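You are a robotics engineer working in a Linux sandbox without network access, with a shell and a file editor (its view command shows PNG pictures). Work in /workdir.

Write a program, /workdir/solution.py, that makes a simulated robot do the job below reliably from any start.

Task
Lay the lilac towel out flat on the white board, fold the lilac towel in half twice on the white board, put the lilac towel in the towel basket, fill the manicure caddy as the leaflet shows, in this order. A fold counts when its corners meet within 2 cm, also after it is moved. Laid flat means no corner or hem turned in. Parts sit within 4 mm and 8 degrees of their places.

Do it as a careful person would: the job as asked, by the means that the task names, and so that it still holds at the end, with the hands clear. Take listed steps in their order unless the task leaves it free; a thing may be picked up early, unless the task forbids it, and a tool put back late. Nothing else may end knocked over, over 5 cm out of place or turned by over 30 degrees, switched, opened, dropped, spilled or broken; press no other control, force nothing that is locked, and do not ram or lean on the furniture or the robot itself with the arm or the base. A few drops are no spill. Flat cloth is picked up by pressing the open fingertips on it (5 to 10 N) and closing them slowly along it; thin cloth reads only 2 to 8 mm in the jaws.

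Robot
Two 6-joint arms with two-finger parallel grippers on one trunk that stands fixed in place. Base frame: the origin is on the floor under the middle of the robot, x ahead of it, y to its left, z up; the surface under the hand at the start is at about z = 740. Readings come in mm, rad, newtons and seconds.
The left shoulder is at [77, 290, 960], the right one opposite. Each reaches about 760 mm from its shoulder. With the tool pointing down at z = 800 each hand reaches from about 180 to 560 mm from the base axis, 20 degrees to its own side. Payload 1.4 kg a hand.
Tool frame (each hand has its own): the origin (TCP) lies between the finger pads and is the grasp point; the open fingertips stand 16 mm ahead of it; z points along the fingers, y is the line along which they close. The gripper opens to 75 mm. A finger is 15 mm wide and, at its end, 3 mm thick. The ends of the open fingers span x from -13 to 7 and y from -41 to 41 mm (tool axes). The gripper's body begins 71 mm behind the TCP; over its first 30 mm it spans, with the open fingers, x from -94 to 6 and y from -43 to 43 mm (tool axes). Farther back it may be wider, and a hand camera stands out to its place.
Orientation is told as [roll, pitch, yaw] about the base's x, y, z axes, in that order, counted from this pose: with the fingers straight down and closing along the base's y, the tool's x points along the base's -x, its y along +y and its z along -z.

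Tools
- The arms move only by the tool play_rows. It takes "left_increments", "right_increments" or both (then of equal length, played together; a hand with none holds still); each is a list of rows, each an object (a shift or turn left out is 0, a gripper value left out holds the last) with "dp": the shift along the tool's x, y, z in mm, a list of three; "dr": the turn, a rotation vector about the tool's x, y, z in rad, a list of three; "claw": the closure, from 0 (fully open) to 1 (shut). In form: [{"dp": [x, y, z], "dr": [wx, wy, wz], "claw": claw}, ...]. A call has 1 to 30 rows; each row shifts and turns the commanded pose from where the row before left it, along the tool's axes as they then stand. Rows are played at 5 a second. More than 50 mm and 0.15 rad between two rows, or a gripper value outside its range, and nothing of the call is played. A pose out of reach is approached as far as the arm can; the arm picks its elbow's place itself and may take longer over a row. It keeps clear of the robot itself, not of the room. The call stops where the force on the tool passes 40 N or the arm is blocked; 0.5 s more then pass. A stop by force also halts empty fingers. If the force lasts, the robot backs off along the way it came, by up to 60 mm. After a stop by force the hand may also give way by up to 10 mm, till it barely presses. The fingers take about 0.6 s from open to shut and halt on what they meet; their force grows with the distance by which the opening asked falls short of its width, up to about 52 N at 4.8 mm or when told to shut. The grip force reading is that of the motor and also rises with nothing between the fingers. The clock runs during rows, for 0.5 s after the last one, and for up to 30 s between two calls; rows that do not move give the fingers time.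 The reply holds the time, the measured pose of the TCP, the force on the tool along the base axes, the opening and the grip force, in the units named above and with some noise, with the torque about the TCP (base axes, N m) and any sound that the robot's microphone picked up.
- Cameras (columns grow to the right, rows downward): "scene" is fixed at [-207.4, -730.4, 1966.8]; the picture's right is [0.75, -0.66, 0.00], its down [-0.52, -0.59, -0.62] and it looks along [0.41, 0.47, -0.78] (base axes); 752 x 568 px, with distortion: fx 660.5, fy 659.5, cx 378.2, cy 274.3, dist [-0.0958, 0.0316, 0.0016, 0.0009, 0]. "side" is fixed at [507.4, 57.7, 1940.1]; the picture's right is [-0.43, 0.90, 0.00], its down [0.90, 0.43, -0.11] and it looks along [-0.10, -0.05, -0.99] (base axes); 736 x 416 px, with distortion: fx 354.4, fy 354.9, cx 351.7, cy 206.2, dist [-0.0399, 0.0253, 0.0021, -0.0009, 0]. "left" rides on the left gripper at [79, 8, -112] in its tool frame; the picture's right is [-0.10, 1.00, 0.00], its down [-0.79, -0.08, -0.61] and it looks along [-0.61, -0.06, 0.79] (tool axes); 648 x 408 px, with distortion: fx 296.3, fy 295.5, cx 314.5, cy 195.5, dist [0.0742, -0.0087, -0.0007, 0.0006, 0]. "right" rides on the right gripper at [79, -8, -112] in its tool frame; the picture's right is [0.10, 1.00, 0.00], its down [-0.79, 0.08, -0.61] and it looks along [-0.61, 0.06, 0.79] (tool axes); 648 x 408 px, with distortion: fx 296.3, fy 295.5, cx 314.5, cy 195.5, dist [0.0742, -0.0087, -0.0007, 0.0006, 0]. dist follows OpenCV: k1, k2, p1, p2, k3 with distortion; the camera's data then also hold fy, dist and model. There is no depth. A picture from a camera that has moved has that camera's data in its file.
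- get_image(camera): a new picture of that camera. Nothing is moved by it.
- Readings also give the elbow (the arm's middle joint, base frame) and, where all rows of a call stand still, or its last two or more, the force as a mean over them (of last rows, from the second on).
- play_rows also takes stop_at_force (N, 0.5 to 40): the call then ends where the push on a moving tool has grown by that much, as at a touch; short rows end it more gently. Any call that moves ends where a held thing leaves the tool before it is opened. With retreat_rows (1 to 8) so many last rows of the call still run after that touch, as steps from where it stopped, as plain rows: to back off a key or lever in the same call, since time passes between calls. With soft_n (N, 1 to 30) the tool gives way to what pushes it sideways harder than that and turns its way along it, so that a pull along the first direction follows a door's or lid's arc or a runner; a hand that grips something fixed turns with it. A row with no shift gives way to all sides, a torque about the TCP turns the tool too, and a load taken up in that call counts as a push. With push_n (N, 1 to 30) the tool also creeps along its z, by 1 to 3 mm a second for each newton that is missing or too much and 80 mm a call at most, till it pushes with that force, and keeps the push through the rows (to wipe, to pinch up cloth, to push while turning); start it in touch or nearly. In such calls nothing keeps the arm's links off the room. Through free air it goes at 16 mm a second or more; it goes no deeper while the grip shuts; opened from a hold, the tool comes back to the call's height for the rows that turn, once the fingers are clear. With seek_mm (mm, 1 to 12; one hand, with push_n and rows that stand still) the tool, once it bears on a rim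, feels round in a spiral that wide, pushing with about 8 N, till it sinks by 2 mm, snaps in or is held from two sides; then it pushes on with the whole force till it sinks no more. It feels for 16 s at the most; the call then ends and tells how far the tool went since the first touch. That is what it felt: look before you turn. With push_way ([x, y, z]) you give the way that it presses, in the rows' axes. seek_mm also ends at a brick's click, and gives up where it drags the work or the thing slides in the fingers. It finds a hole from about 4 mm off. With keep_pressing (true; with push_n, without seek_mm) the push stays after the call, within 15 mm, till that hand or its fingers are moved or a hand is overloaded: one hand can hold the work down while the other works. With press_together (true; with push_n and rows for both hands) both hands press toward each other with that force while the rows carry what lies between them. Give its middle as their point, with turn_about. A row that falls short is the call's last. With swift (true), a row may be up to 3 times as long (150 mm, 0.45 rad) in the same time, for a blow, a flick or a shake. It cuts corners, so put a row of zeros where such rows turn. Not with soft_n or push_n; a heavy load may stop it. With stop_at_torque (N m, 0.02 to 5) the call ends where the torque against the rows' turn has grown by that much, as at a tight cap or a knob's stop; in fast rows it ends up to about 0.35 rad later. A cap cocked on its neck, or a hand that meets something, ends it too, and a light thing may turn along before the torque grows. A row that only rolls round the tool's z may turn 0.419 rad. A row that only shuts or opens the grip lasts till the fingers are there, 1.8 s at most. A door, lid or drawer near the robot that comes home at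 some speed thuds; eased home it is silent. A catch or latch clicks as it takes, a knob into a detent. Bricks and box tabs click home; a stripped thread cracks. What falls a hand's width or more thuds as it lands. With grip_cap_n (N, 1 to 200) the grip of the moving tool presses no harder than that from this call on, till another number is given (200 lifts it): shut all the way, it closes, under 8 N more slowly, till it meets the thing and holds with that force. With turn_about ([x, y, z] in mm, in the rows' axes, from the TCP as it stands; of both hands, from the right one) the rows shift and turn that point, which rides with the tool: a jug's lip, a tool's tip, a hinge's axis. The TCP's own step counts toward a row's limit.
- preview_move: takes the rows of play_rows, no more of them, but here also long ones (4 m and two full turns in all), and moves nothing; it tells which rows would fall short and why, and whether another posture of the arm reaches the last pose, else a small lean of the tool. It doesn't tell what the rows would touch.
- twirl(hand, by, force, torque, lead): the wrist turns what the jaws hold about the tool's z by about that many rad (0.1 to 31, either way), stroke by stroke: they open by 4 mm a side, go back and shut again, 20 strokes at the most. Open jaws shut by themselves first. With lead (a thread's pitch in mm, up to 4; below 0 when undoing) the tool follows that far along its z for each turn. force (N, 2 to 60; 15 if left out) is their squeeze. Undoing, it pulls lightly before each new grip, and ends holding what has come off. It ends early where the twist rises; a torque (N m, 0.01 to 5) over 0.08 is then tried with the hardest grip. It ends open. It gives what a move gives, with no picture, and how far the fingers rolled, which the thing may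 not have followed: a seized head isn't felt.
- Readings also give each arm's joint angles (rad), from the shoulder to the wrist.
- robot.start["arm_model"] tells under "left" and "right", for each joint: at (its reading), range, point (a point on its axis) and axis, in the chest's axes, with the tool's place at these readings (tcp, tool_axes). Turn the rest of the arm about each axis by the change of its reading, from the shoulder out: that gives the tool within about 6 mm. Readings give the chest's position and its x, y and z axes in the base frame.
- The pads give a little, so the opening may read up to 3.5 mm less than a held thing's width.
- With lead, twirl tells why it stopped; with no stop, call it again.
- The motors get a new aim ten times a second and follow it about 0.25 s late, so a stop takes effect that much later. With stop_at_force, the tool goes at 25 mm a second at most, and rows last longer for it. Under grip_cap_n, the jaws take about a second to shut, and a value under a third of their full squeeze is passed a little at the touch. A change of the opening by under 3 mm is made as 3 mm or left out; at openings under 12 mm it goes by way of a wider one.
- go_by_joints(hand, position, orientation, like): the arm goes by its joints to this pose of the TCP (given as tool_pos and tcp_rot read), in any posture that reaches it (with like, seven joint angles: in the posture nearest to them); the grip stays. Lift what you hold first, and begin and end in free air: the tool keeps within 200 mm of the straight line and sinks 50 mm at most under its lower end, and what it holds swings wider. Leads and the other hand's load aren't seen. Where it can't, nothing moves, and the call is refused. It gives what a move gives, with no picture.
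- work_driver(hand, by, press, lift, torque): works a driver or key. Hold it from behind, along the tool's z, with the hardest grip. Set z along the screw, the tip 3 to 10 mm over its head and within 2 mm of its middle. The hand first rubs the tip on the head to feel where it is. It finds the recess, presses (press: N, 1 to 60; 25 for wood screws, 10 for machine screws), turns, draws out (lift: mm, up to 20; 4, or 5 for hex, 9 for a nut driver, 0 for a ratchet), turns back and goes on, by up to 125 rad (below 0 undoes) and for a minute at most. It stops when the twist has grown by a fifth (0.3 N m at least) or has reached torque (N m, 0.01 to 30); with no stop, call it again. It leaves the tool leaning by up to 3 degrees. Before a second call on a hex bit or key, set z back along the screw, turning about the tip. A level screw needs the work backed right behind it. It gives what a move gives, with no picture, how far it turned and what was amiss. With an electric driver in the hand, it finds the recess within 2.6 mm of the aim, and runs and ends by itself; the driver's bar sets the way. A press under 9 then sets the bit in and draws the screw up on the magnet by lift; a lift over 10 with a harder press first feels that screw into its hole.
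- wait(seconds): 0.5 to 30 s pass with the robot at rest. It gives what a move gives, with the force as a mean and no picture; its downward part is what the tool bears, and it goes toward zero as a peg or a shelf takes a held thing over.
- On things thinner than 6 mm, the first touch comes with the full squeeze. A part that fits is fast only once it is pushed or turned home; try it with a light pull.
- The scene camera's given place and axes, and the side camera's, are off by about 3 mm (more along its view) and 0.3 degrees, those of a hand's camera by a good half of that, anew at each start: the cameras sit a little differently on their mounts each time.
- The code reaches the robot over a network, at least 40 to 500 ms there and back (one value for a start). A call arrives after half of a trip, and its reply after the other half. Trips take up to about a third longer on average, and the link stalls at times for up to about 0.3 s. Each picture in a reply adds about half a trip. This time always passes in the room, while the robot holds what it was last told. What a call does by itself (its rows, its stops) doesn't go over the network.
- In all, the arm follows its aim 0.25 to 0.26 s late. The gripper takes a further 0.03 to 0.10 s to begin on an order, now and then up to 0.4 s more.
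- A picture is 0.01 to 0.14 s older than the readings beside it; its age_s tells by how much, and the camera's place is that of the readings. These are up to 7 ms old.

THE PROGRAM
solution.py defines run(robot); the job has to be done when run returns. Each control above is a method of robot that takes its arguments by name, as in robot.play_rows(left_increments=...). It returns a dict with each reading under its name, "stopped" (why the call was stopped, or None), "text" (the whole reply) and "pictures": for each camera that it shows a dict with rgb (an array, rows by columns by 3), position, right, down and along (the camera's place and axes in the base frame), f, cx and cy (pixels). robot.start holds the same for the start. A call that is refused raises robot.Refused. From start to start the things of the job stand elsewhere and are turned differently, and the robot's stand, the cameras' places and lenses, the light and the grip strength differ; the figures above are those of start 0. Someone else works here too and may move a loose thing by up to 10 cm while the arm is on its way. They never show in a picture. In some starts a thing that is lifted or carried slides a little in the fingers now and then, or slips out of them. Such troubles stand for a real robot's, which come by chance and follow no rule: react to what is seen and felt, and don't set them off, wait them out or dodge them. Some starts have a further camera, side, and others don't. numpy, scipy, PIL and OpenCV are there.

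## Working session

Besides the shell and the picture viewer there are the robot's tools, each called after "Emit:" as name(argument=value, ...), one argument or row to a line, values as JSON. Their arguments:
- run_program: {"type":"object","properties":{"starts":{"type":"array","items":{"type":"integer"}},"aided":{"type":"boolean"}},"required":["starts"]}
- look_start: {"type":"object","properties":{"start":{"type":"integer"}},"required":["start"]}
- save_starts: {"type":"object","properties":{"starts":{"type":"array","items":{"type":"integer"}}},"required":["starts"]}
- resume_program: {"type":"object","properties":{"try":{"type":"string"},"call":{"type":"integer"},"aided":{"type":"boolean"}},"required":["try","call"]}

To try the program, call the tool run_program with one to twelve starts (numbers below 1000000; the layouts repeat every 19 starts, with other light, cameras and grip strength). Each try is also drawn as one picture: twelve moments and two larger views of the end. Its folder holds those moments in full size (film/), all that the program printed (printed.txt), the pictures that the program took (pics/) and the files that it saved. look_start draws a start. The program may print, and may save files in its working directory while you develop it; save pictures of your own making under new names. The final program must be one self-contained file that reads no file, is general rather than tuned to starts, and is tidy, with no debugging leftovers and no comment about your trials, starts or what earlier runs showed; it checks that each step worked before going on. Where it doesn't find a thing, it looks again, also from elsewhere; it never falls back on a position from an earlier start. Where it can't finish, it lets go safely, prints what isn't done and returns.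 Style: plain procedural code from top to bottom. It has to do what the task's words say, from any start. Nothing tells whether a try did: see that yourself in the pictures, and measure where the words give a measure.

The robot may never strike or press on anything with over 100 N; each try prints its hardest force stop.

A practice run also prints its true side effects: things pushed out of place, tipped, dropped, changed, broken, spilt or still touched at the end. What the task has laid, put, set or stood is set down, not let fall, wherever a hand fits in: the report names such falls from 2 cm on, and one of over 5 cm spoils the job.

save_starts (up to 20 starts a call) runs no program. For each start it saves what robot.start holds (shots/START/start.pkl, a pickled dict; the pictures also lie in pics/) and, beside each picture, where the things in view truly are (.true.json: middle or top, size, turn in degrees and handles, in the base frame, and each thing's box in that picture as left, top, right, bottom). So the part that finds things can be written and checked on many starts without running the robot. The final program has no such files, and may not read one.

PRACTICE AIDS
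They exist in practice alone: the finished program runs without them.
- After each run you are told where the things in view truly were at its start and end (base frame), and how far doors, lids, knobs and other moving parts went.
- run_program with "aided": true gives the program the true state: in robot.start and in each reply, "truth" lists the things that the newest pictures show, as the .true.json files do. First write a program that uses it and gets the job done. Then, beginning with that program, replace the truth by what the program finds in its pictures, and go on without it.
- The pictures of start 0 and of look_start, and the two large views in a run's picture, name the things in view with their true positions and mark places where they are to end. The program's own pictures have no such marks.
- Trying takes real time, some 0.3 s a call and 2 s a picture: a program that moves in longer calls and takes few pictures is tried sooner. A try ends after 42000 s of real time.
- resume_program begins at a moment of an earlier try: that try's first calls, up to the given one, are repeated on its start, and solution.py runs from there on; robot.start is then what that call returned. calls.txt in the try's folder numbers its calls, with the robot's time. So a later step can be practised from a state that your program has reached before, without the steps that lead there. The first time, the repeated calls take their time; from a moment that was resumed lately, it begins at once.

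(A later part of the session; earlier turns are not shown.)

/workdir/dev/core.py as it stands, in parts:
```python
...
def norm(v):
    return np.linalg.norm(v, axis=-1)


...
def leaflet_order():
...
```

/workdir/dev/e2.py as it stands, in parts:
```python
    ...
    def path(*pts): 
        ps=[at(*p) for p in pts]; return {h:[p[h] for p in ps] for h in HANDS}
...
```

Emit:
run_program(
  starts=[188,189,190,191,192,193,194,195,196,197,198,199],
)

```text
start 188: the program ran to its end; ended at 573 s after 236 calls; force stops 0; side effects: none; picture: runs/029_start188/film.png
truly, at the start (base frame, mm): lilac towel middle [423.0, 78.0, 763.0], its own corners [[347.0, 156.0, 748.0], [338.0, 28.0, 748.0], [499.0, 39.0, 748.0], [433.0, 165.0, 748.0]], 31% lying open; white board top [381.0, 77.0, 744.0], turned -88.0 degrees; towel basket top [344.0, -292.0, 745.0], turned -91.0 degrees; manicure caddy middle [491.0, 519.0, 753.0], turned 77.0 degrees; base coat bottle middle [190.0, 430.0, 776.0], turned -9.0 degrees; red lacquer bottle middle [283.0, 524.0, 780.0], turned -107.0 degrees; plum lacquer bottle middle [243.0, 369.0, 780.0], turned -90.0 degrees; top coat bottle middle [246.0, 414.0, 780.0], turned 105.0 degrees; remover bottle middle [314.0, 380.0, 789.0], turned -90.0 degrees; cuticle oil bottle middle [335.0, 526.0, 785.0], turned -24.0 degrees; hand cream pot middle [314.0, 455.0, 771.0], turned -90.0 degrees; white board middle [381.0, 77.0, 742.0], turned -88.0 degrees; bottle tray middle [280.0, 455.0, 744.0], turned -90.0 degrees; towel basket middle [344.0, -292.0, 762.0], turned -91.0 degrees
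truly, at the end (base frame, mm): lilac towel middle [333.0, -291.0, 757.0], its own corners [[409.0, -222.0, 766.0], [411.0, -226.0, 748.0], [408.0, -222.0, 753.0], [424.0, -228.0, 768.0]], 26% lying open; white board top [381.0, 77.0, 744.0], turned -88.0 degrees; towel basket top [344.0, -292.0, 745.0], turned -91.0 degrees; manicure caddy middle [486.0, 518.0, 753.0], turned 77.0 degrees; base coat bottle middle [496.0, 445.0, 784.0], turned -69.0 degrees; red lacquer bottle middle [506.0, 489.0, 784.0], turned -105.0 degrees; plum lacquer bottle middle [516.0, 534.0, 784.0], turned -147.0 degrees; top coat bottle middle [527.0, 579.0, 784.0], turned 53.0 degrees; remover bottle middle [447.0, 464.0, 793.0], turned -112.0 degrees; cuticle oil bottle middle [460.0, 523.0, 789.0], turned -33.0 degrees; hand cream pot middle [475.0, 581.0, 775.0], turned -53.0 degrees; towel basket middle [344.0, -292.0, 762.0], turned -91.0 degrees; bottle tray middle [280.0, 455.0, 744.0], turned -90.0 degrees; white board middle [381.0, 77.0, 742.0], turned -88.0 degrees
The towel lies folded in its basket and the caddy is filled.

start 189: the program ran to its end; ended at 868 s after 334 calls; force stops 0; side effects: none; picture: runs/029_start189/film.png
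truly, at the start (base frame, mm): lilac towel middle [522.0, 23.0, 763.0], its own corners [[450.0, 105.0, 748.0], [435.0, -23.0, 748.0], [596.0, -20.0, 748.0], [537.0, 110.0, 748.0]], 31% lying open; white board top [480.0, 24.0, 744.0], turned -91.0 degrees; towel basket top [443.0, -355.0, 745.0], turned -91.0 degrees; manicure caddy middle [584.0, 400.0, 753.0], turned -87.0 degrees; base coat bottle middle [360.0, 492.0, 780.0], turned 61.0 degrees; red lacquer bottle middle [292.0, 290.0, 776.0], turned 139.0 degrees; plum lacquer bottle middle [290.0, 406.0, 776.0], turned 152.0 degrees; top coat bottle middle [343.0, 434.0, 780.0], turned -90.0 degrees; remover bottle middle [353.0, 367.0, 789.0], turned 94.0 degrees; cuticle oil bottle middle [414.0, 480.0, 785.0], turned -90.0 degrees; hand cream pot middle [414.0, 405.0, 771.0], turned -90.0 degrees; white board middle [480.0, 24.0, 742.0], turned -91.0 degrees; bottle tray middle [380.0, 405.0, 744.0], turned -90.0 degrees; towel basket middle [443.0, -355.0, 762.0], turned -91.0 degrees
truly, at the end (base frame, mm): lilac towel middle [466.0, -356.0, 757.0], its own corners [[382.0, -422.0, 766.0], [377.0, -409.0, 748.0], [380.0, -415.0, 752.0], [379.0, -411.0, 762.0]], 26% lying open; white board top [480.0, 24.0, 744.0], turned -91.0 degrees; towel basket top [443.0, -355.0, 745.0], turned -91.0 degrees; manicure caddy middle [573.0, 396.0, 753.0], turned -86.0 degrees; base coat bottle middle [543.0, 464.0, 784.0], turned 25.0 degrees; red lacquer bottle middle [546.0, 418.0, 784.0], turned 144.0 degrees; plum lacquer bottle middle [549.0, 371.0, 784.0], turned 113.0 degrees; top coat bottle middle [552.0, 325.0, 784.0], turned -134.0 degrees; remover bottle middle [597.0, 456.0, 793.0], turned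 67.0 degrees; cuticle oil bottle middle [600.0, 398.0, 789.0], turned -107.0 degrees; hand cream pot middle [604.0, 337.0, 775.0], turned -50.0 degrees; bottle tray middle [381.0, 405.0, 744.0], turned -90.0 degrees; towel basket middle [443.0, -355.0, 762.0], turned -91.0 degrees; white board middle [480.0, 24.0, 742.0], turned -91.0 degrees
The towel lies folded in its basket and the caddy is filled.

start 190: the program ran to its end; ended at 597 s after 242 calls; force stops 0; side effects: none; picture: runs/029_start190/film.png
truly, at the start (base frame, mm): lilac towel middle [522.0, -68.0, 763.0], its own corners [[450.0, 14.0, 748.0], [434.0, -114.0, 748.0], [596.0, -112.0, 748.0], [537.0, 18.0, 748.0]], 31% lying open; white board top [480.0, -68.0, 744.0], turned -91.0 degrees; towel basket top [441.0, -447.0, 745.0], turned -94.0 degrees; manicure caddy middle [568.0, 299.0, 753.0], turned -86.0 degrees; base coat bottle middle [343.0, 276.0, 780.0], turned -90.0 degrees; red lacquer bottle middle [323.0, 384.0, 780.0], turned 168.0 degrees; plum lacquer bottle middle [291.0, 256.0, 776.0], turned -20.0 degrees; top coat bottle middle [390.0, 433.0, 776.0], turned 117.0 degrees; remover bottle middle [414.0, 230.0, 789.0], turned -90.0 degrees; cuticle oil bottle middle [397.0, 367.0, 785.0], turned 113.0 degrees; hand cream pot middle [414.0, 305.0, 771.0], turned -90.0 degrees; bottle tray middle [380.0, 305.0, 744.0], turned -90.0 degrees; white board middle [480.0, -68.0, 742.0], turned -91.0 degrees; towel basket middle [441.0, -447.0, 762.0], turned -94.0 degrees
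truly, at the end (base frame, mm): lilac towel middle [465.0, -452.0, 756.0], its own corners [[383.0, -511.0, 767.0], [380.0, -500.0, 748.0], [377.0, -503.0, 753.0], [366.0, -507.0, 765.0]], 27% lying open; white board top [480.0, -68.0, 744.0], turned -91.0 degrees; towel basket top [440.0, -447.0, 745.0], turned -94.0 degrees; manicure caddy middle [561.0, 297.0, 753.0], turned -85.0 degrees; base coat bottle middle [528.0, 364.0, 784.0], turned -89.0 degrees; red lacquer bottle middle [532.0, 317.0, 784.0], turned 128.0 degrees; plum lacquer bottle middle [537.0, 272.0, 784.0], turned -19.0 degrees; top coat bottle middle [541.0, 226.0, 784.0], turned 88.0 degrees; remover bottle middle [582.0, 359.0, 793.0], turned -51.0 degrees; cuticle oil bottle middle [586.0, 300.0, 789.0], turned 87.0 degrees; hand cream pot middle [593.0, 239.0, 775.0], turned -34.0 degrees; bottle tray middle [379.0, 303.0, 744.0], turned -90.0 degrees; towel basket middle [440.0, -447.0, 762.0], turned -94.0 degrees; white board middle [480.0, -68.0, 742.0], turned -91.0 degrees
The towel lies folded in its basket and the caddy is filled.

start 191: the program ran to its end; ended at 581 s after 247 calls; force stops 0; side effects: none; picture: runs/029_start191/film.png
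truly, at the start (base frame, mm): lilac towel middle [448.0, -27.0, 763.0], its own corners [[374.0, 53.0, 748.0], [361.0, -75.0, 748.0], [522.0, -69.0, 748.0], [461.0, 60.0, 748.0]], 31% lying open; white board top [405.0, -27.0, 744.0], turned -90.0 degrees; towel basket top [371.0, -391.0, 745.0], turned -92.0 degrees; manicure caddy middle [530.0, 380.0, 753.0], turned -172.0 degrees; base coat bottle middle [293.0, 326.0, 780.0], turned -90.0 degrees; red lacquer bottle middle [293.0, 440.0, 780.0], turned -90.0 degrees; plum lacquer bottle middle [293.0, 269.0, 780.0], turned -90.0 degrees; top coat bottle middle [241.0, 402.0, 776.0], turned 34.0 degrees; remover bottle middle [364.0, 280.0, 789.0], turned -90.0 degrees; cuticle oil bottle middle [342.0, 447.0, 785.0], turned 130.0 degrees; hand cream pot middle [364.0, 355.0, 771.0], turned -90.0 degrees; bottle tray middle [330.0, 355.0, 744.0], turned -90.0 degrees; white board middle [405.0, -27.0, 742.0], turned -90.0 degrees; towel basket middle [371.0, -391.0, 762.0], turned -92.0 degrees
truly, at the end (base frame, mm): lilac towel middle [388.0, -393.0, 756.0], its own corners [[305.0, -453.0, 769.0], [299.0, -445.0, 748.0], [301.0, -451.0, 753.0], [288.0, -440.0, 768.0]], 26% lying open; white board top [405.0, -27.0, 744.0], turned -90.0 degrees; towel basket top [371.0, -391.0, 745.0], turned -92.0 degrees; manicure caddy middle [524.0, 379.0, 753.0], turned -173.0 degrees; base coat bottle middle [591.0, 412.0, 784.0], turned -96.0 degrees; red lacquer bottle middle [544.0, 407.0, 784.0], turned -121.0 degrees; plum lacquer bottle middle [499.0, 402.0, 784.0], turned -52.0 degrees; top coat bottle middle [453.0, 397.0, 784.0], turned 13.0 degrees; remover bottle middle [588.0, 360.0, 793.0], turned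 -52.0 degrees; cuticle oil bottle middle [527.0, 352.0, 789.0], turned 109.0 degrees; hand cream pot middle [468.0, 344.0, 775.0], turned -93.0 degrees; bottle tray middle [330.0, 355.0, 744.0], turned -90.0 degrees; towel basket middle [371.0, -391.0, 762.0], turned -92.0 degrees; white board middle [405.0, -27.0, 742.0], turned -90.0 degrees
The towel lies folded in its basket and the caddy is filled.

start 192: the program ran to its end; ended at 961 s after 418 calls; force stops 0; side effects: none; picture: runs/029_start192/film.png
truly, at the start (base frame, mm): lilac towel middle [450.0, 54.0, 763.0], its own corners [[376.0, 133.0, 748.0], [364.0, 5.0, 748.0], [525.0, 12.0, 748.0], [462.0, 141.0, 748.0]], 31% lying open; white board top [408.0, 53.0, 744.0], turned -89.0 degrees; towel basket top [387.0, -353.0, 745.0], turned -86.0 degrees; manicure caddy middle [548.0, 429.0, 753.0], turned -100.0 degrees; base coat bottle middle [293.0, 376.0, 780.0], turned -90.0 degrees; red lacquer bottle middle [346.0, 413.0, 780.0], turned -111.0 degrees; plum lacquer bottle middle [293.0, 319.0, 780.0], turned -90.0 degrees; top coat bottle middle [293.0, 433.0, 780.0], turned -90.0 degrees; remover bottle middle [364.0, 330.0, 789.0], turned -90.0 degrees; cuticle oil bottle middle [237.0, 400.0, 781.0], turned 127.0 degrees; hand cream pot middle [363.0, 476.0, 771.0], turned 28.0 degrees; white board middle [408.0, 53.0, 742.0], turned -89.0 degrees; bottle tray middle [331.0, 405.0, 744.0], turned -90.0 degrees; towel basket middle [387.0, -353.0, 762.0], turned -86.0 degrees
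truly, at the end (base frame, mm): lilac towel middle [408.0, -356.0, 757.0], its own corners [[333.0, -422.0, 770.0], [328.0, -421.0, 748.0], [325.0, -417.0, 753.0], [321.0, -418.0, 758.0]], 27% lying open; white board top [408.0, 53.0, 744.0], turned -89.0 degrees; towel basket top [387.0, -353.0, 745.0], turned -86.0 degrees; manicure caddy middle [540.0, 425.0, 753.0], turned -99.0 degrees; base coat bottle middle [526.0, 498.0, 784.0], turned -130.0 degrees; red lacquer bottle middle [519.0, 452.0, 784.0], turned -61.0 degrees; plum lacquer bottle middle [510.0, 406.0, 784.0], turned -68.0 degrees; top coat bottle middle [503.0, 362.0, 784.0], turned -146.0 degrees; remover bottle middle [577.0, 480.0, 793.0], turned -77.0 degrees; cuticle oil bottle middle [566.0, 420.0, 789.0], turned 65.0 degrees; hand cream pot middle [557.0, 361.0, 775.0], turned 45.0 degrees; towel basket middle [387.0, -353.0, 762.0], turned -86.0 degrees; bottle tray middle [331.0, 405.0, 744.0], turned -90.0 degrees; white board middle [408.0, 53.0, 742.0], turned -89.0 degrees
The towel lies folded in its basket and the caddy is filled.

start 193: the program ran to its end; ended at 613 s after 245 calls; force stops 0; side effects: none; picture: runs/029_start193/film.png
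truly, at the start (base frame, mm): lilac towel middle [573.0, -79.0, 763.0], its own corners [[499.0, 2.0, 748.0], [486.0, -127.0, 748.0], [648.0, -121.0, 748.0], [586.0, 8.0, 748.0]], 31% lying open; white board top [531.0, -79.0, 744.0], turned -90.0 degrees; towel basket top [483.0, -445.0, 745.0], turned -94.0 degrees; manicure caddy middle [627.0, 321.0, 753.0], turned -83.0 degrees; base coat bottle middle [393.0, 276.0, 780.0], turned -90.0 degrees; red lacquer bottle middle [382.0, 378.0, 780.0], turned 76.0 degrees; plum lacquer bottle middle [393.0, 219.0, 780.0], turned -90.0 degrees; top coat bottle middle [341.0, 229.0, 776.0], turned -116.0 degrees; remover bottle middle [464.0, 230.0, 789.0], turned -90.0 degrees; cuticle oil bottle middle [464.0, 380.0, 785.0], turned -90.0 degrees; hand cream pot middle [455.0, 301.0, 771.0], turned -100.0 degrees; bottle tray middle [430.0, 305.0, 744.0], turned -90.0 degrees; white board middle [531.0, -79.0, 742.0], turned -90.0 degrees; towel basket middle [483.0, -445.0, 762.0], turned -94.0 degrees
truly, at the end (base frame, mm): lilac towel middle [509.0, -450.0, 757.0], its own corners [[422.0, -503.0, 775.0], [414.0, -495.0, 748.0], [418.0, -502.0, 753.0], [414.0, -491.0, 755.0]], 26% lying open; white board top [531.0, -79.0, 744.0], turned -90.0 degrees; towel basket top [483.0, -445.0, 745.0], turned -94.0 degrees; manicure caddy middle [616.0, 319.0, 753.0], turned -84.0 degrees; base coat bottle middle [583.0, 385.0, 784.0], turned -95.0 degrees; red lacquer bottle middle [588.0, 340.0, 784.0], turned 38.0 degrees; plum lacquer bottle middle [592.0, 295.0, 784.0], turned -94.0 degrees; top coat bottle middle [597.0, 249.0, 784.0], turned -113.0 degrees; remover bottle middle [637.0, 380.0, 793.0], turned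 -36.0 degrees; cuticle oil bottle middle [643.0, 321.0, 789.0], turned -90.0 degrees; hand cream pot middle [650.0, 261.0, 775.0], turned -57.0 degrees; bottle tray middle [430.0, 305.0, 744.0], turned -90.0 degrees; towel basket middle [483.0, -445.0, 762.0], turned -94.0 degrees; white board middle [531.0, -79.0, 742.0], turned -90.0 degrees
The towel lies folded in its basket and the caddy is filled.

start 194: the program ran to its end; ended at 1407 s after 620 calls; force stops 0; side effects: none; picture: runs/029_start194/film.png
truly, at the start (base frame, mm): lilac towel middle [429.0, 81.0, 763.0], its own corners [[354.0, 160.0, 748.0], [344.0, 32.0, 748.0], [505.0, 41.0, 748.0], [441.0, 168.0, 748.0]], 31% lying open; white board top [387.0, 80.0, 744.0], turned -89.0 degrees; towel basket top [334.0, -305.0, 745.0], turned -86.0 degrees; manicure caddy middle [436.0, 485.0, 753.0], turned 89.0 degrees; base coat bottle middle [243.0, 426.0, 780.0], turned -90.0 degrees; red lacquer bottle middle [229.0, 583.0, 776.0], turned -81.0 degrees; plum lacquer bottle middle [243.0, 369.0, 780.0], turned -90.0 degrees; top coat bottle middle [269.0, 516.0, 780.0], turned 107.0 degrees; remover bottle middle [314.0, 380.0, 789.0], turned -90.0 degrees; cuticle oil bottle middle [314.0, 530.0, 785.0], turned -90.0 degrees; hand cream pot middle [327.0, 445.0, 771.0], turned 149.0 degrees; bottle tray middle [280.0, 455.0, 744.0], turned -90.0 degrees; white board middle [387.0, 80.0, 742.0], turned -89.0 degrees; towel basket middle [334.0, -305.0, 762.0], turned -86.0 degrees; manicure leaflet middle [716.0, 424.0, 873.0], turned -88.0 degrees
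truly, at the end (base frame, mm): lilac towel middle [313.0, -296.0, 757.0], its own corners [[397.0, -236.0, 748.0], [395.0, -239.0, 777.0], [397.0, -239.0, 772.0], [396.0, -248.0, 753.0]], 25% lying open; white board top [387.0, 80.0, 744.0], turned -89.0 degrees; towel basket top [334.0, -305.0, 745.0], turned -86.0 degrees; manicure caddy middle [432.0, 483.0, 753.0], turned 88.0 degrees; base coat bottle middle [455.0, 413.0, 784.0], turned -103.0 degrees; red lacquer bottle middle [456.0, 459.0, 784.0], turned -91.0 degrees; plum lacquer bottle middle [458.0, 505.0, 784.0], turned -107.0 degrees; top coat bottle middle [460.0, 551.0, 784.0], turned 104.0 degrees; remover bottle middle [404.0, 424.0, 793.0], turned -120.0 degrees; cuticle oil bottle middle [406.0, 485.0, 789.0], turned -105.0 degrees; hand cream pot middle [407.0, 544.0, 775.0], turned 178.0 degrees; towel basket middle [334.0, -305.0, 762.0], turned -86.0 degrees; bottle tray middle [280.0, 455.0, 744.0], turned -90.0 degrees; white board middle [387.0, 80.0, 742.0], turned -89.0 degrees
The towel lies folded in its basket and the caddy is filled.

start 195: the program ran to its end; ended at 547 s after 238 calls; force stops 0; side effects: none; picture: runs/029_start195/film.png
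truly, at the start (base frame, mm): lilac towel middle [538.0, -16.0, 763.0], its own corners [[464.0, 64.0, 748.0], [452.0, -65.0, 748.0], [613.0, -57.0, 748.0], [550.0, 71.0, 748.0]], 31% lying open; white board top [496.0, -16.0, 744.0], turned -89.0 degrees; towel basket top [433.0, -405.0, 745.0], turned -92.0 degrees; manicure caddy middle [569.0, 372.0, 753.0], turned -78.0 degrees; base coat bottle middle [347.0, 372.0, 780.0], turned -98.0 degrees; red lacquer bottle middle [290.0, 369.0, 776.0], turned -26.0 degrees; plum lacquer bottle middle [293.0, 229.0, 776.0], turned -88.0 degrees; top coat bottle middle [335.0, 279.0, 780.0], turned 42.0 degrees; remover bottle middle [414.0, 280.0, 789.0], turned -90.0 degrees; cuticle oil bottle middle [423.0, 416.0, 785.0], turned 45.0 degrees; hand cream pot middle [414.0, 355.0, 771.0], turned -90.0 degrees; bottle tray middle [380.0, 355.0, 744.0], turned -90.0 degrees; white board middle [496.0, -16.0, 742.0], turned -89.0 degrees; towel basket middle [433.0, -405.0, 762.0], turned -92.0 degrees
truly, at the end (base frame, mm): lilac towel middle [449.0, -397.0, 757.0], its own corners [[372.0, -469.0, 768.0], [374.0, -461.0, 748.0], [372.0, -464.0, 753.0], [364.0, -461.0, 758.0]], 26% lying open; white board top [496.0, -16.0, 744.0], turned -89.0 degrees; towel basket top [433.0, -405.0, 745.0], turned -92.0 degrees; manicure caddy middle [560.0, 372.0, 753.0], turned -77.0 degrees; base coat bottle middle [518.0, 434.0, 784.0], turned -108.0 degrees; red lacquer bottle middle [528.0, 390.0, 784.0], turned -72.0 degrees; plum lacquer bottle middle [539.0, 345.0, 784.0], turned -65.0 degrees; top coat bottle middle [549.0, 300.0, 784.0], turned 41.0 degrees; remover bottle middle [573.0, 436.0, 793.0], turned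 -45.0 degrees; cuticle oil bottle middle [585.0, 379.0, 789.0], turned 19.0 degrees; hand cream pot middle [599.0, 321.0, 775.0], turned -149.0 degrees; bottle tray middle [380.0, 355.0, 744.0], turned -90.0 degrees; towel basket middle [433.0, -405.0, 762.0], turned -92.0 degrees; white board middle [496.0, -16.0, 742.0], turned -89.0 degrees
The towel lies folded in its basket and the caddy is filled.

start 196: the program ran to its end; ended at 738 s after 318 calls; force stops 0; side effects: none; picture: runs/029_start196/film.png
truly, at the start (base frame, mm): lilac towel middle [410.0, -21.0, 763.0], its own corners [[335.0, 58.0, 748.0], [325.0, -70.0, 748.0], [486.0, -61.0, 748.0], [422.0, 66.0, 748.0]], 31% lying open; white board top [368.0, -22.0, 744.0], turned -89.0 degrees; towel basket top [343.0, -398.0, 745.0], turned -89.0 degrees; manicure caddy middle [499.0, 412.0, 753.0], turned -91.0 degrees; base coat bottle middle [243.0, 326.0, 780.0], turned -90.0 degrees; red lacquer bottle middle [243.0, 440.0, 780.0], turned -90.0 degrees; plum lacquer bottle middle [243.0, 269.0, 780.0], turned -90.0 degrees; top coat bottle middle [243.0, 383.0, 780.0], turned -90.0 degrees; remover bottle middle [314.0, 280.0, 789.0], turned -90.0 degrees; cuticle oil bottle middle [314.0, 430.0, 785.0], turned -90.0 degrees; hand cream pot middle [314.0, 355.0, 771.0], turned -90.0 degrees; white board middle [368.0, -22.0, 742.0], turned -89.0 degrees; bottle tray middle [280.0, 355.0, 744.0], turned -90.0 degrees; towel basket middle [343.0, -398.0, 762.0], turned -89.0 degrees; manicure leaflet middle [690.0, 248.0, 873.0], turned -88.0 degrees
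truly, at the end (base frame, mm): lilac towel middle [320.0, -392.0, 760.0], its own corners [[407.0, -344.0, 748.0], [396.0, -326.0, 764.0], [412.0, -330.0, 767.0], [402.0, -339.0, 755.0]], 26% lying open; white board top [368.0, -22.0, 744.0], turned -89.0 degrees; towel basket top [343.0, -398.0, 745.0], turned -89.0 degrees; manicure caddy middle [493.0, 412.0, 753.0], turned -89.0 degrees; base coat bottle middle [465.0, 480.0, 784.0], turned -159.0 degrees; red lacquer bottle middle [465.0, 434.0, 784.0], turned -68.0 degrees; plum lacquer bottle middle [468.0, 390.0, 784.0], turned -135.0 degrees; top coat bottle middle [468.0, 343.0, 784.0], turned -159.0 degrees; remover bottle middle [519.0, 473.0, 793.0], turned -59.0 degrees; cuticle oil bottle middle [519.0, 413.0, 789.0], turned -125.0 degrees; hand cream pot middle [519.0, 353.0, 775.0], turned -152.0 degrees; bottle tray middle [280.0, 355.0, 744.0], turned -90.0 degrees; towel basket middle [343.0, -398.0, 762.0], turned -89.0 degrees; white board middle [368.0, -22.0, 742.0], turned -89.0 degrees; manicure leaflet middle [690.0, 248.0, 873.0], turned -88.0 degrees
The towel lies folded in its basket and the caddy is filled.

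start 197: the program ran to its end; ended at 576 s after 249 calls; force stops 0; side effects: none; picture: runs/029_start197/film.png
truly, at the start (base frame, mm): lilac towel middle [507.0, 34.0, 763.0], its own corners [[433.0, 114.0, 748.0], [421.0, -14.0, 748.0], [582.0, -8.0, 748.0], [520.0, 121.0, 748.0]], 31% lying open; white board top [465.0, 34.0, 744.0], turned -90.0 degrees; towel basket top [429.0, -352.0, 745.0], turned -96.0 degrees; manicure caddy middle [569.0, 476.0, 753.0], turned -65.0 degrees; base coat bottle middle [305.0, 278.0, 776.0], turned -97.0 degrees; red lacquer bottle middle [289.0, 498.0, 776.0], turned 81.0 degrees; plum lacquer bottle middle [343.0, 319.0, 780.0], turned -90.0 degrees; top coat bottle middle [343.0, 433.0, 780.0], turned -90.0 degrees; remover bottle middle [414.0, 330.0, 789.0], turned -90.0 degrees; cuticle oil bottle middle [414.0, 480.0, 785.0], turned -90.0 degrees; hand cream pot middle [427.0, 419.0, 771.0], turned -23.0 degrees; white board middle [465.0, 34.0, 742.0], turned -90.0 degrees; bottle tray middle [381.0, 405.0, 744.0], turned -90.0 degrees; towel basket middle [429.0, -352.0, 762.0], turned -96.0 degrees
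truly, at the end (base frame, mm): lilac towel middle [445.0, -351.0, 757.0], its own corners [[363.0, -413.0, 768.0], [363.0, -413.0, 748.0], [364.0, -417.0, 753.0], [357.0, -408.0, 761.0]], 26% lying open; white board top [465.0, 34.0, 744.0], turned -90.0 degrees; towel basket top [429.0, -352.0, 745.0], turned -96.0 degrees; manicure caddy middle [558.0, 473.0, 753.0], turned -65.0 degrees; base coat bottle middle [505.0, 524.0, 784.0], turned -100.0 degrees; red lacquer bottle middle [525.0, 483.0, 784.0], turned 37.0 degrees; plum lacquer bottle middle [545.0, 441.0, 784.0], turned -90.0 degrees; top coat bottle middle [564.0, 400.0, 784.0], turned -105.0 degrees; remover bottle middle [558.0, 537.0, 793.0], turned -60.0 degrees; cuticle oil bottle middle [582.0, 485.0, 789.0], turned -117.0 degrees; hand cream pot middle [609.0, 430.0, 775.0], turned 36.0 degrees; bottle tray middle [381.0, 405.0, 744.0], turned -90.0 degrees; towel basket middle [429.0, -352.0, 762.0], turned -96.0 degrees; white board middle [465.0, 34.0, 742.0], turned -90.0 degrees
The towel lies folded in its basket and the caddy is filled.

start 198: the program ran to its end; ended at 688 s after 282 calls; force stops 0; side effects: none; picture: runs/029_start198/film.png
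truly, at the start (base frame, mm): lilac towel middle [522.0, 90.0, 763.0], its own corners [[449.0, 170.0, 748.0], [436.0, 42.0, 748.0], [597.0, 48.0, 748.0], [536.0, 176.0, 748.0]], 31% lying open; white board top [480.0, 90.0, 744.0], turned -90.0 degrees; towel basket top [437.0, -302.0, 745.0], turned -92.0 degrees; manicure caddy middle [592.0, 502.0, 753.0], turned -106.0 degrees; base coat bottle middle [290.0, 343.0, 776.0], turned 102.0 degrees; red lacquer bottle middle [354.0, 532.0, 780.0], turned -163.0 degrees; plum lacquer bottle middle [332.0, 370.0, 780.0], turned -93.0 degrees; top coat bottle middle [343.0, 483.0, 780.0], turned -90.0 degrees; remover bottle middle [414.0, 380.0, 789.0], turned -90.0 degrees; cuticle oil bottle middle [414.0, 530.0, 785.0], turned -90.0 degrees; hand cream pot middle [414.0, 455.0, 771.0], turned -90.0 degrees; bottle tray middle [380.0, 455.0, 744.0], turned -90.0 degrees; white board middle [480.0, 90.0, 742.0], turned -90.0 degrees; towel basket middle [437.0, -302.0, 762.0], turned -92.0 degrees
truly, at the end (base frame, mm): lilac towel middle [459.0, -296.0, 759.0], its own corners [[388.0, -370.0, 770.0], [385.0, -364.0, 748.0], [382.0, -364.0, 754.0], [378.0, -368.0, 759.0]], 25% lying open; white board top [480.0, 90.0, 744.0], turned -90.0 degrees; towel basket top [437.0, -302.0, 745.0], turned -92.0 degrees; manicure caddy middle [578.0, 498.0, 753.0], turned -105.0 degrees; base coat bottle middle [572.0, 572.0, 784.0], turned 23.0 degrees; red lacquer bottle middle [559.0, 526.0, 784.0], turned -167.0 degrees; plum lacquer bottle middle [546.0, 482.0, 784.0], turned -58.0 degrees; top coat bottle middle [534.0, 438.0, 784.0], turned -152.0 degrees; remover bottle middle [620.0, 550.0, 793.0], turned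 -108.0 degrees; cuticle oil bottle middle [603.0, 491.0, 789.0], turned -91.0 degrees; hand cream pot middle [588.0, 432.0, 775.0], turned -75.0 degrees; towel basket middle [437.0, -302.0, 762.0], turned -92.0 degrees; bottle tray middle [381.0, 455.0, 744.0], turned -90.0 degrees; white board middle [480.0, 90.0, 742.0], turned -90.0 degrees
The towel lies folded in its basket and the caddy is filled.

start 199: the program ran to its end; ended at 579 s after 235 calls; force stops 0; side effects: none; picture: runs/029_start199/film.png
truly, at the start (base frame, mm): lilac towel middle [411.0, 32.0, 763.0], its own corners [[336.0, 110.0, 748.0], [326.0, -18.0, 748.0], [487.0, -8.0, 748.0], [422.0, 119.0, 748.0]], 31% lying open; white board top [369.0, 31.0, 744.0], turned -88.0 degrees; towel basket top [331.0, -347.0, 745.0], turned -86.0 degrees; manicure caddy middle [484.0, 443.0, 753.0], turned -84.0 degrees; base coat bottle middle [191.0, 385.0, 776.0], turned -140.0 degrees; red lacquer bottle middle [269.0, 534.0, 776.0], turned 61.0 degrees; plum lacquer bottle middle [243.0, 319.0, 780.0], turned -90.0 degrees; top coat bottle middle [261.0, 465.0, 780.0], turned -42.0 degrees; remover bottle middle [314.0, 330.0, 789.0], turned -90.0 degrees; cuticle oil bottle middle [314.0, 480.0, 785.0], turned -90.0 degrees; hand cream pot middle [314.0, 405.0, 771.0], turned -90.0 degrees; white board middle [369.0, 31.0, 742.0], turned -88.0 degrees; bottle tray middle [280.0, 405.0, 744.0], turned -90.0 degrees; towel basket middle [331.0, -347.0, 762.0], turned -86.0 degrees; manicure leaflet middle [715.0, 289.0, 873.0], turned -93.0 degrees
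truly, at the end (base frame, mm): lilac towel middle [306.0, -343.0, 757.0], its own corners [[380.0, -280.0, 768.0], [385.0, -282.0, 748.0], [385.0, -278.0, 753.0], [397.0, -280.0, 765.0]], 26% lying open; white board top [369.0, 31.0, 744.0], turned -88.0 degrees; towel basket top [331.0, -347.0, 745.0], turned -86.0 degrees; manicure caddy middle [480.0, 442.0, 753.0], turned -83.0 degrees; base coat bottle middle [445.0, 508.0, 784.0], turned -6.0 degrees; red lacquer bottle middle [452.0, 461.0, 784.0], turned 97.0 degrees; plum lacquer bottle middle [458.0, 415.0, 784.0], turned -120.0 degrees; top coat bottle middle [463.0, 369.0, 784.0], turned -102.0 degrees; remover bottle middle [500.0, 504.0, 793.0], turned -38.0 degrees; cuticle oil bottle middle [505.0, 447.0, 789.0], turned -130.0 degrees; hand cream pot middle [514.0, 387.0, 775.0], turned -162.0 degrees; towel basket middle [331.0, -347.0, 762.0], turned -86.0 degrees; bottle tray middle [280.0, 404.0, 744.0], turned -90.0 degrees; white board middle [369.0, 31.0, 742.0], turned -88.0 degrees; manicure leaflet middle [715.0, 289.0, 873.0], turned -93.0 degrees
The towel lies folded in its basket and the caddy is filled.
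```

```bash
cd /workdir; grep -n "def leaflet_order" -A22 src/70_caddy.py; cat > dev/judge.py <<'E'
import numpy as np,sys
sys.path.insert(0,'/workdir/dev')
from core import leaflet_order
B={b.name:np.array(b.socket) for b in leaflet_order()}
names=['base coat','red lacquer','plum lacquer','top coat','remover','cuticle oil','hand cream']
def judge(k,corners,caddy,bottles):
    c=np.array(corners,float); o=np.argsort(c[:,2]); c=c[o]
    d=np.linalg.norm(c[:,None,:2]-c[None,:,:2],axis=-1)
    offs=[]
    for add in (0,90,180,270):
        a=np.radians(caddy[2]+add); R=np.array([[np.cos(a),-np.sin(a)],[np.sin(a),np.cos(a)]])
        offs.append([np.linalg.norm(np.array(p)-caddy[:2]-R@B[n]) for n,p in zip(names,bottles)])
    off=min(offs,key=sum)
    print(k,'spread %.1f'%d.max(),'pair',np.unravel_index(d.argmax(),d.shape)[0]+1,np.unravel_index(d.argmax(),d.shape)[1]+1,'from mid %.1f'%np.linalg.norm(c[:,:2]-c[:,:2].mean(0),axis=1).max(),'rel',(c[1:,:2]-c[0,:2]).astype(int).tolist(),'z',(c[:,2]-745).astype(int).tolist(),'bottles max %.1f'%max(off))
E
cat > /tmp/j29.py <<'E'
import sys; sys.path.insert(0,'/workdir/dev')
from judge import *
judge(188,[[409,-222,766],[411,-226,748],[408,-222,753],[424,-228,768]],[486,518,77],[[496,445],[506,489],[516,534],[527,579],[447,464],[460,523],[475,581]])
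judge(189,[[382,-422,766],[377,-409,748],[380,-415,752],[379,-411,762]],[573,396,-86],[[543,464],[546,418],[549,371],[552,325],[597,456],[600,398],[604,337]])
judge(190,[[383,-511,767],[380,-500,748],[377,-503,753],[366,-507,765]],[561,297,-85],[[528,364],[532,317],[537,272],[541,226],[582,359],[586,300],[593,239]])
judge(191,[[305,-453,769],[299,-445,748],[301,-451,753],[288,-440,768]],[524,379,-173],[[591,412],[544,407],[499,402],[453,397],[588,360],[527,352],[468,344]])
judge(192,[[333,-422,770],[328,-421,748],[325,-417,753],[321,-418,758]],[540,425,-99],[[526,498],[519,452],[510,406],[503,362],[577,480],[566,420],[557,361]])
judge(193,[[422,-503,775],[414,-495,748],[418,-502,753],[414,-491,755]],[616,319,-84],[[583,385],[588,340],[592,295],[597,249],[637,380],[643,321],[650,261]])
judge(194,[[397,-236,748],[395,-239,777],[397,-239,772],[396,-248,753]],[432,483,88],[[455,413],[456,459],[458,505],[460,551],[404,424],[406,485],[407,544]])
judge(195,[[372,-469,768],[374,-461,748],[372,-464,753],[364,-461,758]],[560,372,-77],[[518,434],[528,390],[539,345],[549,300],[573,436],[585,379],[599,321]])
judge(196,[[407,-344,748],[396,-326,764],[412,-330,767],[402,-339,755]],[493,412,-89],[[465,480],[465,434],[468,390],[468,343],[519,473],[519,413],[519,353]])
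judge(197,[[363,-413,768],[363,-413,748],[364,-417,753],[357,-408,761]],[558,473,-65],[[505,524],[525,483],[545,441],[564,400],[558,537],[582,485],[609,430]])
judge(198,[[388,-370,770],[385,-364,748],[382,-364,754],[378,-368,759]],[578,498,-105],[[572,572],[559,526],[546,482],[534,438],[620,550],[603,491],[588,432]])
judge(199,[[380,-280,768],[385,-282,748],[385,-278,753],[397,-280,765]],[480,442,-83],[[445,508],[452,461],[458,415],[463,369],[500,504],[505,447],[514,387]])
E
python3 /tmp/j29.py
```

```text
27:def leaflet_order():
28-    lacquer = (13.5, 35, 40, 7.7, 72, (62,))
29-    return [kind("remover", "pink", "white", (-60, 26), 20.0, 62, 68, 11.0, 90, (50, 88)),
30-            kind("cuticle oil", "yellow", "black", (0, 26), 16.0, 46, 52, 8.6, 82, (73,)),
31-            kind("hand cream", "green", "gold", (60, 26), 23.0, 35, 39, 23.0, 54, (45,)),
32-            kind("base coat", "white", "white", (-69, -26), *lacquer),
33-            kind("red lacquer", "red", "black", (-23, -26), *lacquer),
34-            kind("plum lacquer", "plum", "gold", (23, -26), *lacquer),
35-            kind("top coat", "blue", "white", (69, -26), *lacquer)]
36-
37-
38-def ring(count):
39-    return at_height(heading(np.arange(count) * 2 * np.pi / count), 0.0)
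40-
41-
42-def note_white(st, views):
43-    """The board's colour in these views, to judge the other colours by; where it is overexposed, its blue tells."""
44-    points = placed(pose_of(st, "board"), level_grid(15 - BOARD_SIZE / 2, BOARD_SIZE / 2 - 10, 10, BOARD_Z))
45-    colours = np.concatenate([sample(view.soft, project(view, points))[in_sight(view, project(view, points))] for view in views])
46-    colours = colours[lilac(colours) < 0.05]
47-    if len(colours) > 60:
48-        white = np.median(colours, 0)
49-        st.white = np.where(white > 250, np.maximum(white, white[2] * USUAL_WHITE / USUAL_WHITE[2]), white)
188 spread 17.1 pair 2 4 from mid 11.5 rel [[-3, 4], [-2, 4], [13, -2]] z [3, 8, 21, 23] bottles max 1.6
189 spread 13.9 pair 1 4 from mid 8.1 rel [[3, -6], [2, -2], [5, -13]] z [3, 7, 17, 21] bottles max 2.8
190 spread 17.5 pair 3 4 from mid 10.6 rel [[-3, -3], [-14, -7], [3, -11]] z [3, 8, 20, 22] bottles max 1.3
191 spread 21.4 pair 3 4 from mid 12.6 rel [[2, -6], [-11, 5], [6, -8]] z [3, 8, 23, 24] bottles max 2.1
192 spread 12.6 pair 3 4 from mid 6.7 rel [[-3, 4], [-7, 3], [5, -1]] z [3, 8, 13, 25] bottles max 1.9
193 spread 14.4 pair 3 4 from mid 7.4 rel [[4, -7], [0, 4], [8, -8]] z [3, 8, 10, 30] bottles max 2.1
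194 spread 12.0 pair 1 2 from mid 7.5 rel [[-1, -12], [0, -3], [-2, -3]] z [3, 8, 27, 32] bottles max 1.2
195 spread 11.3 pair 3 4 from mid 7.1 rel [[-2, -3], [-10, 0], [-2, -8]] z [3, 8, 13, 23] bottles max 2.1
196 spread 21.1 pair 1 3 from mid 12.0 rel [[-5, 5], [-11, 18], [5, 14]] z [3, 10, 19, 22] bottles max 1.7
197 spread 11.4 pair 2 3 from mid 6.7 rel [[1, -4], [-6, 5], [0, 0]] z [3, 8, 16, 23] bottles max 2.3
198 spread 10.2 pair 3 4 from mid 5.9 rel [[-3, 0], [-7, -4], [3, -6]] z [3, 9, 14, 25] bottles max 1.6
199 spread 17.0 pair 3 4 from mid 10.2 rel [[0, 4], [12, 2], [-5, 2]] z [3, 8, 20, 23] bottles max 2.0
```

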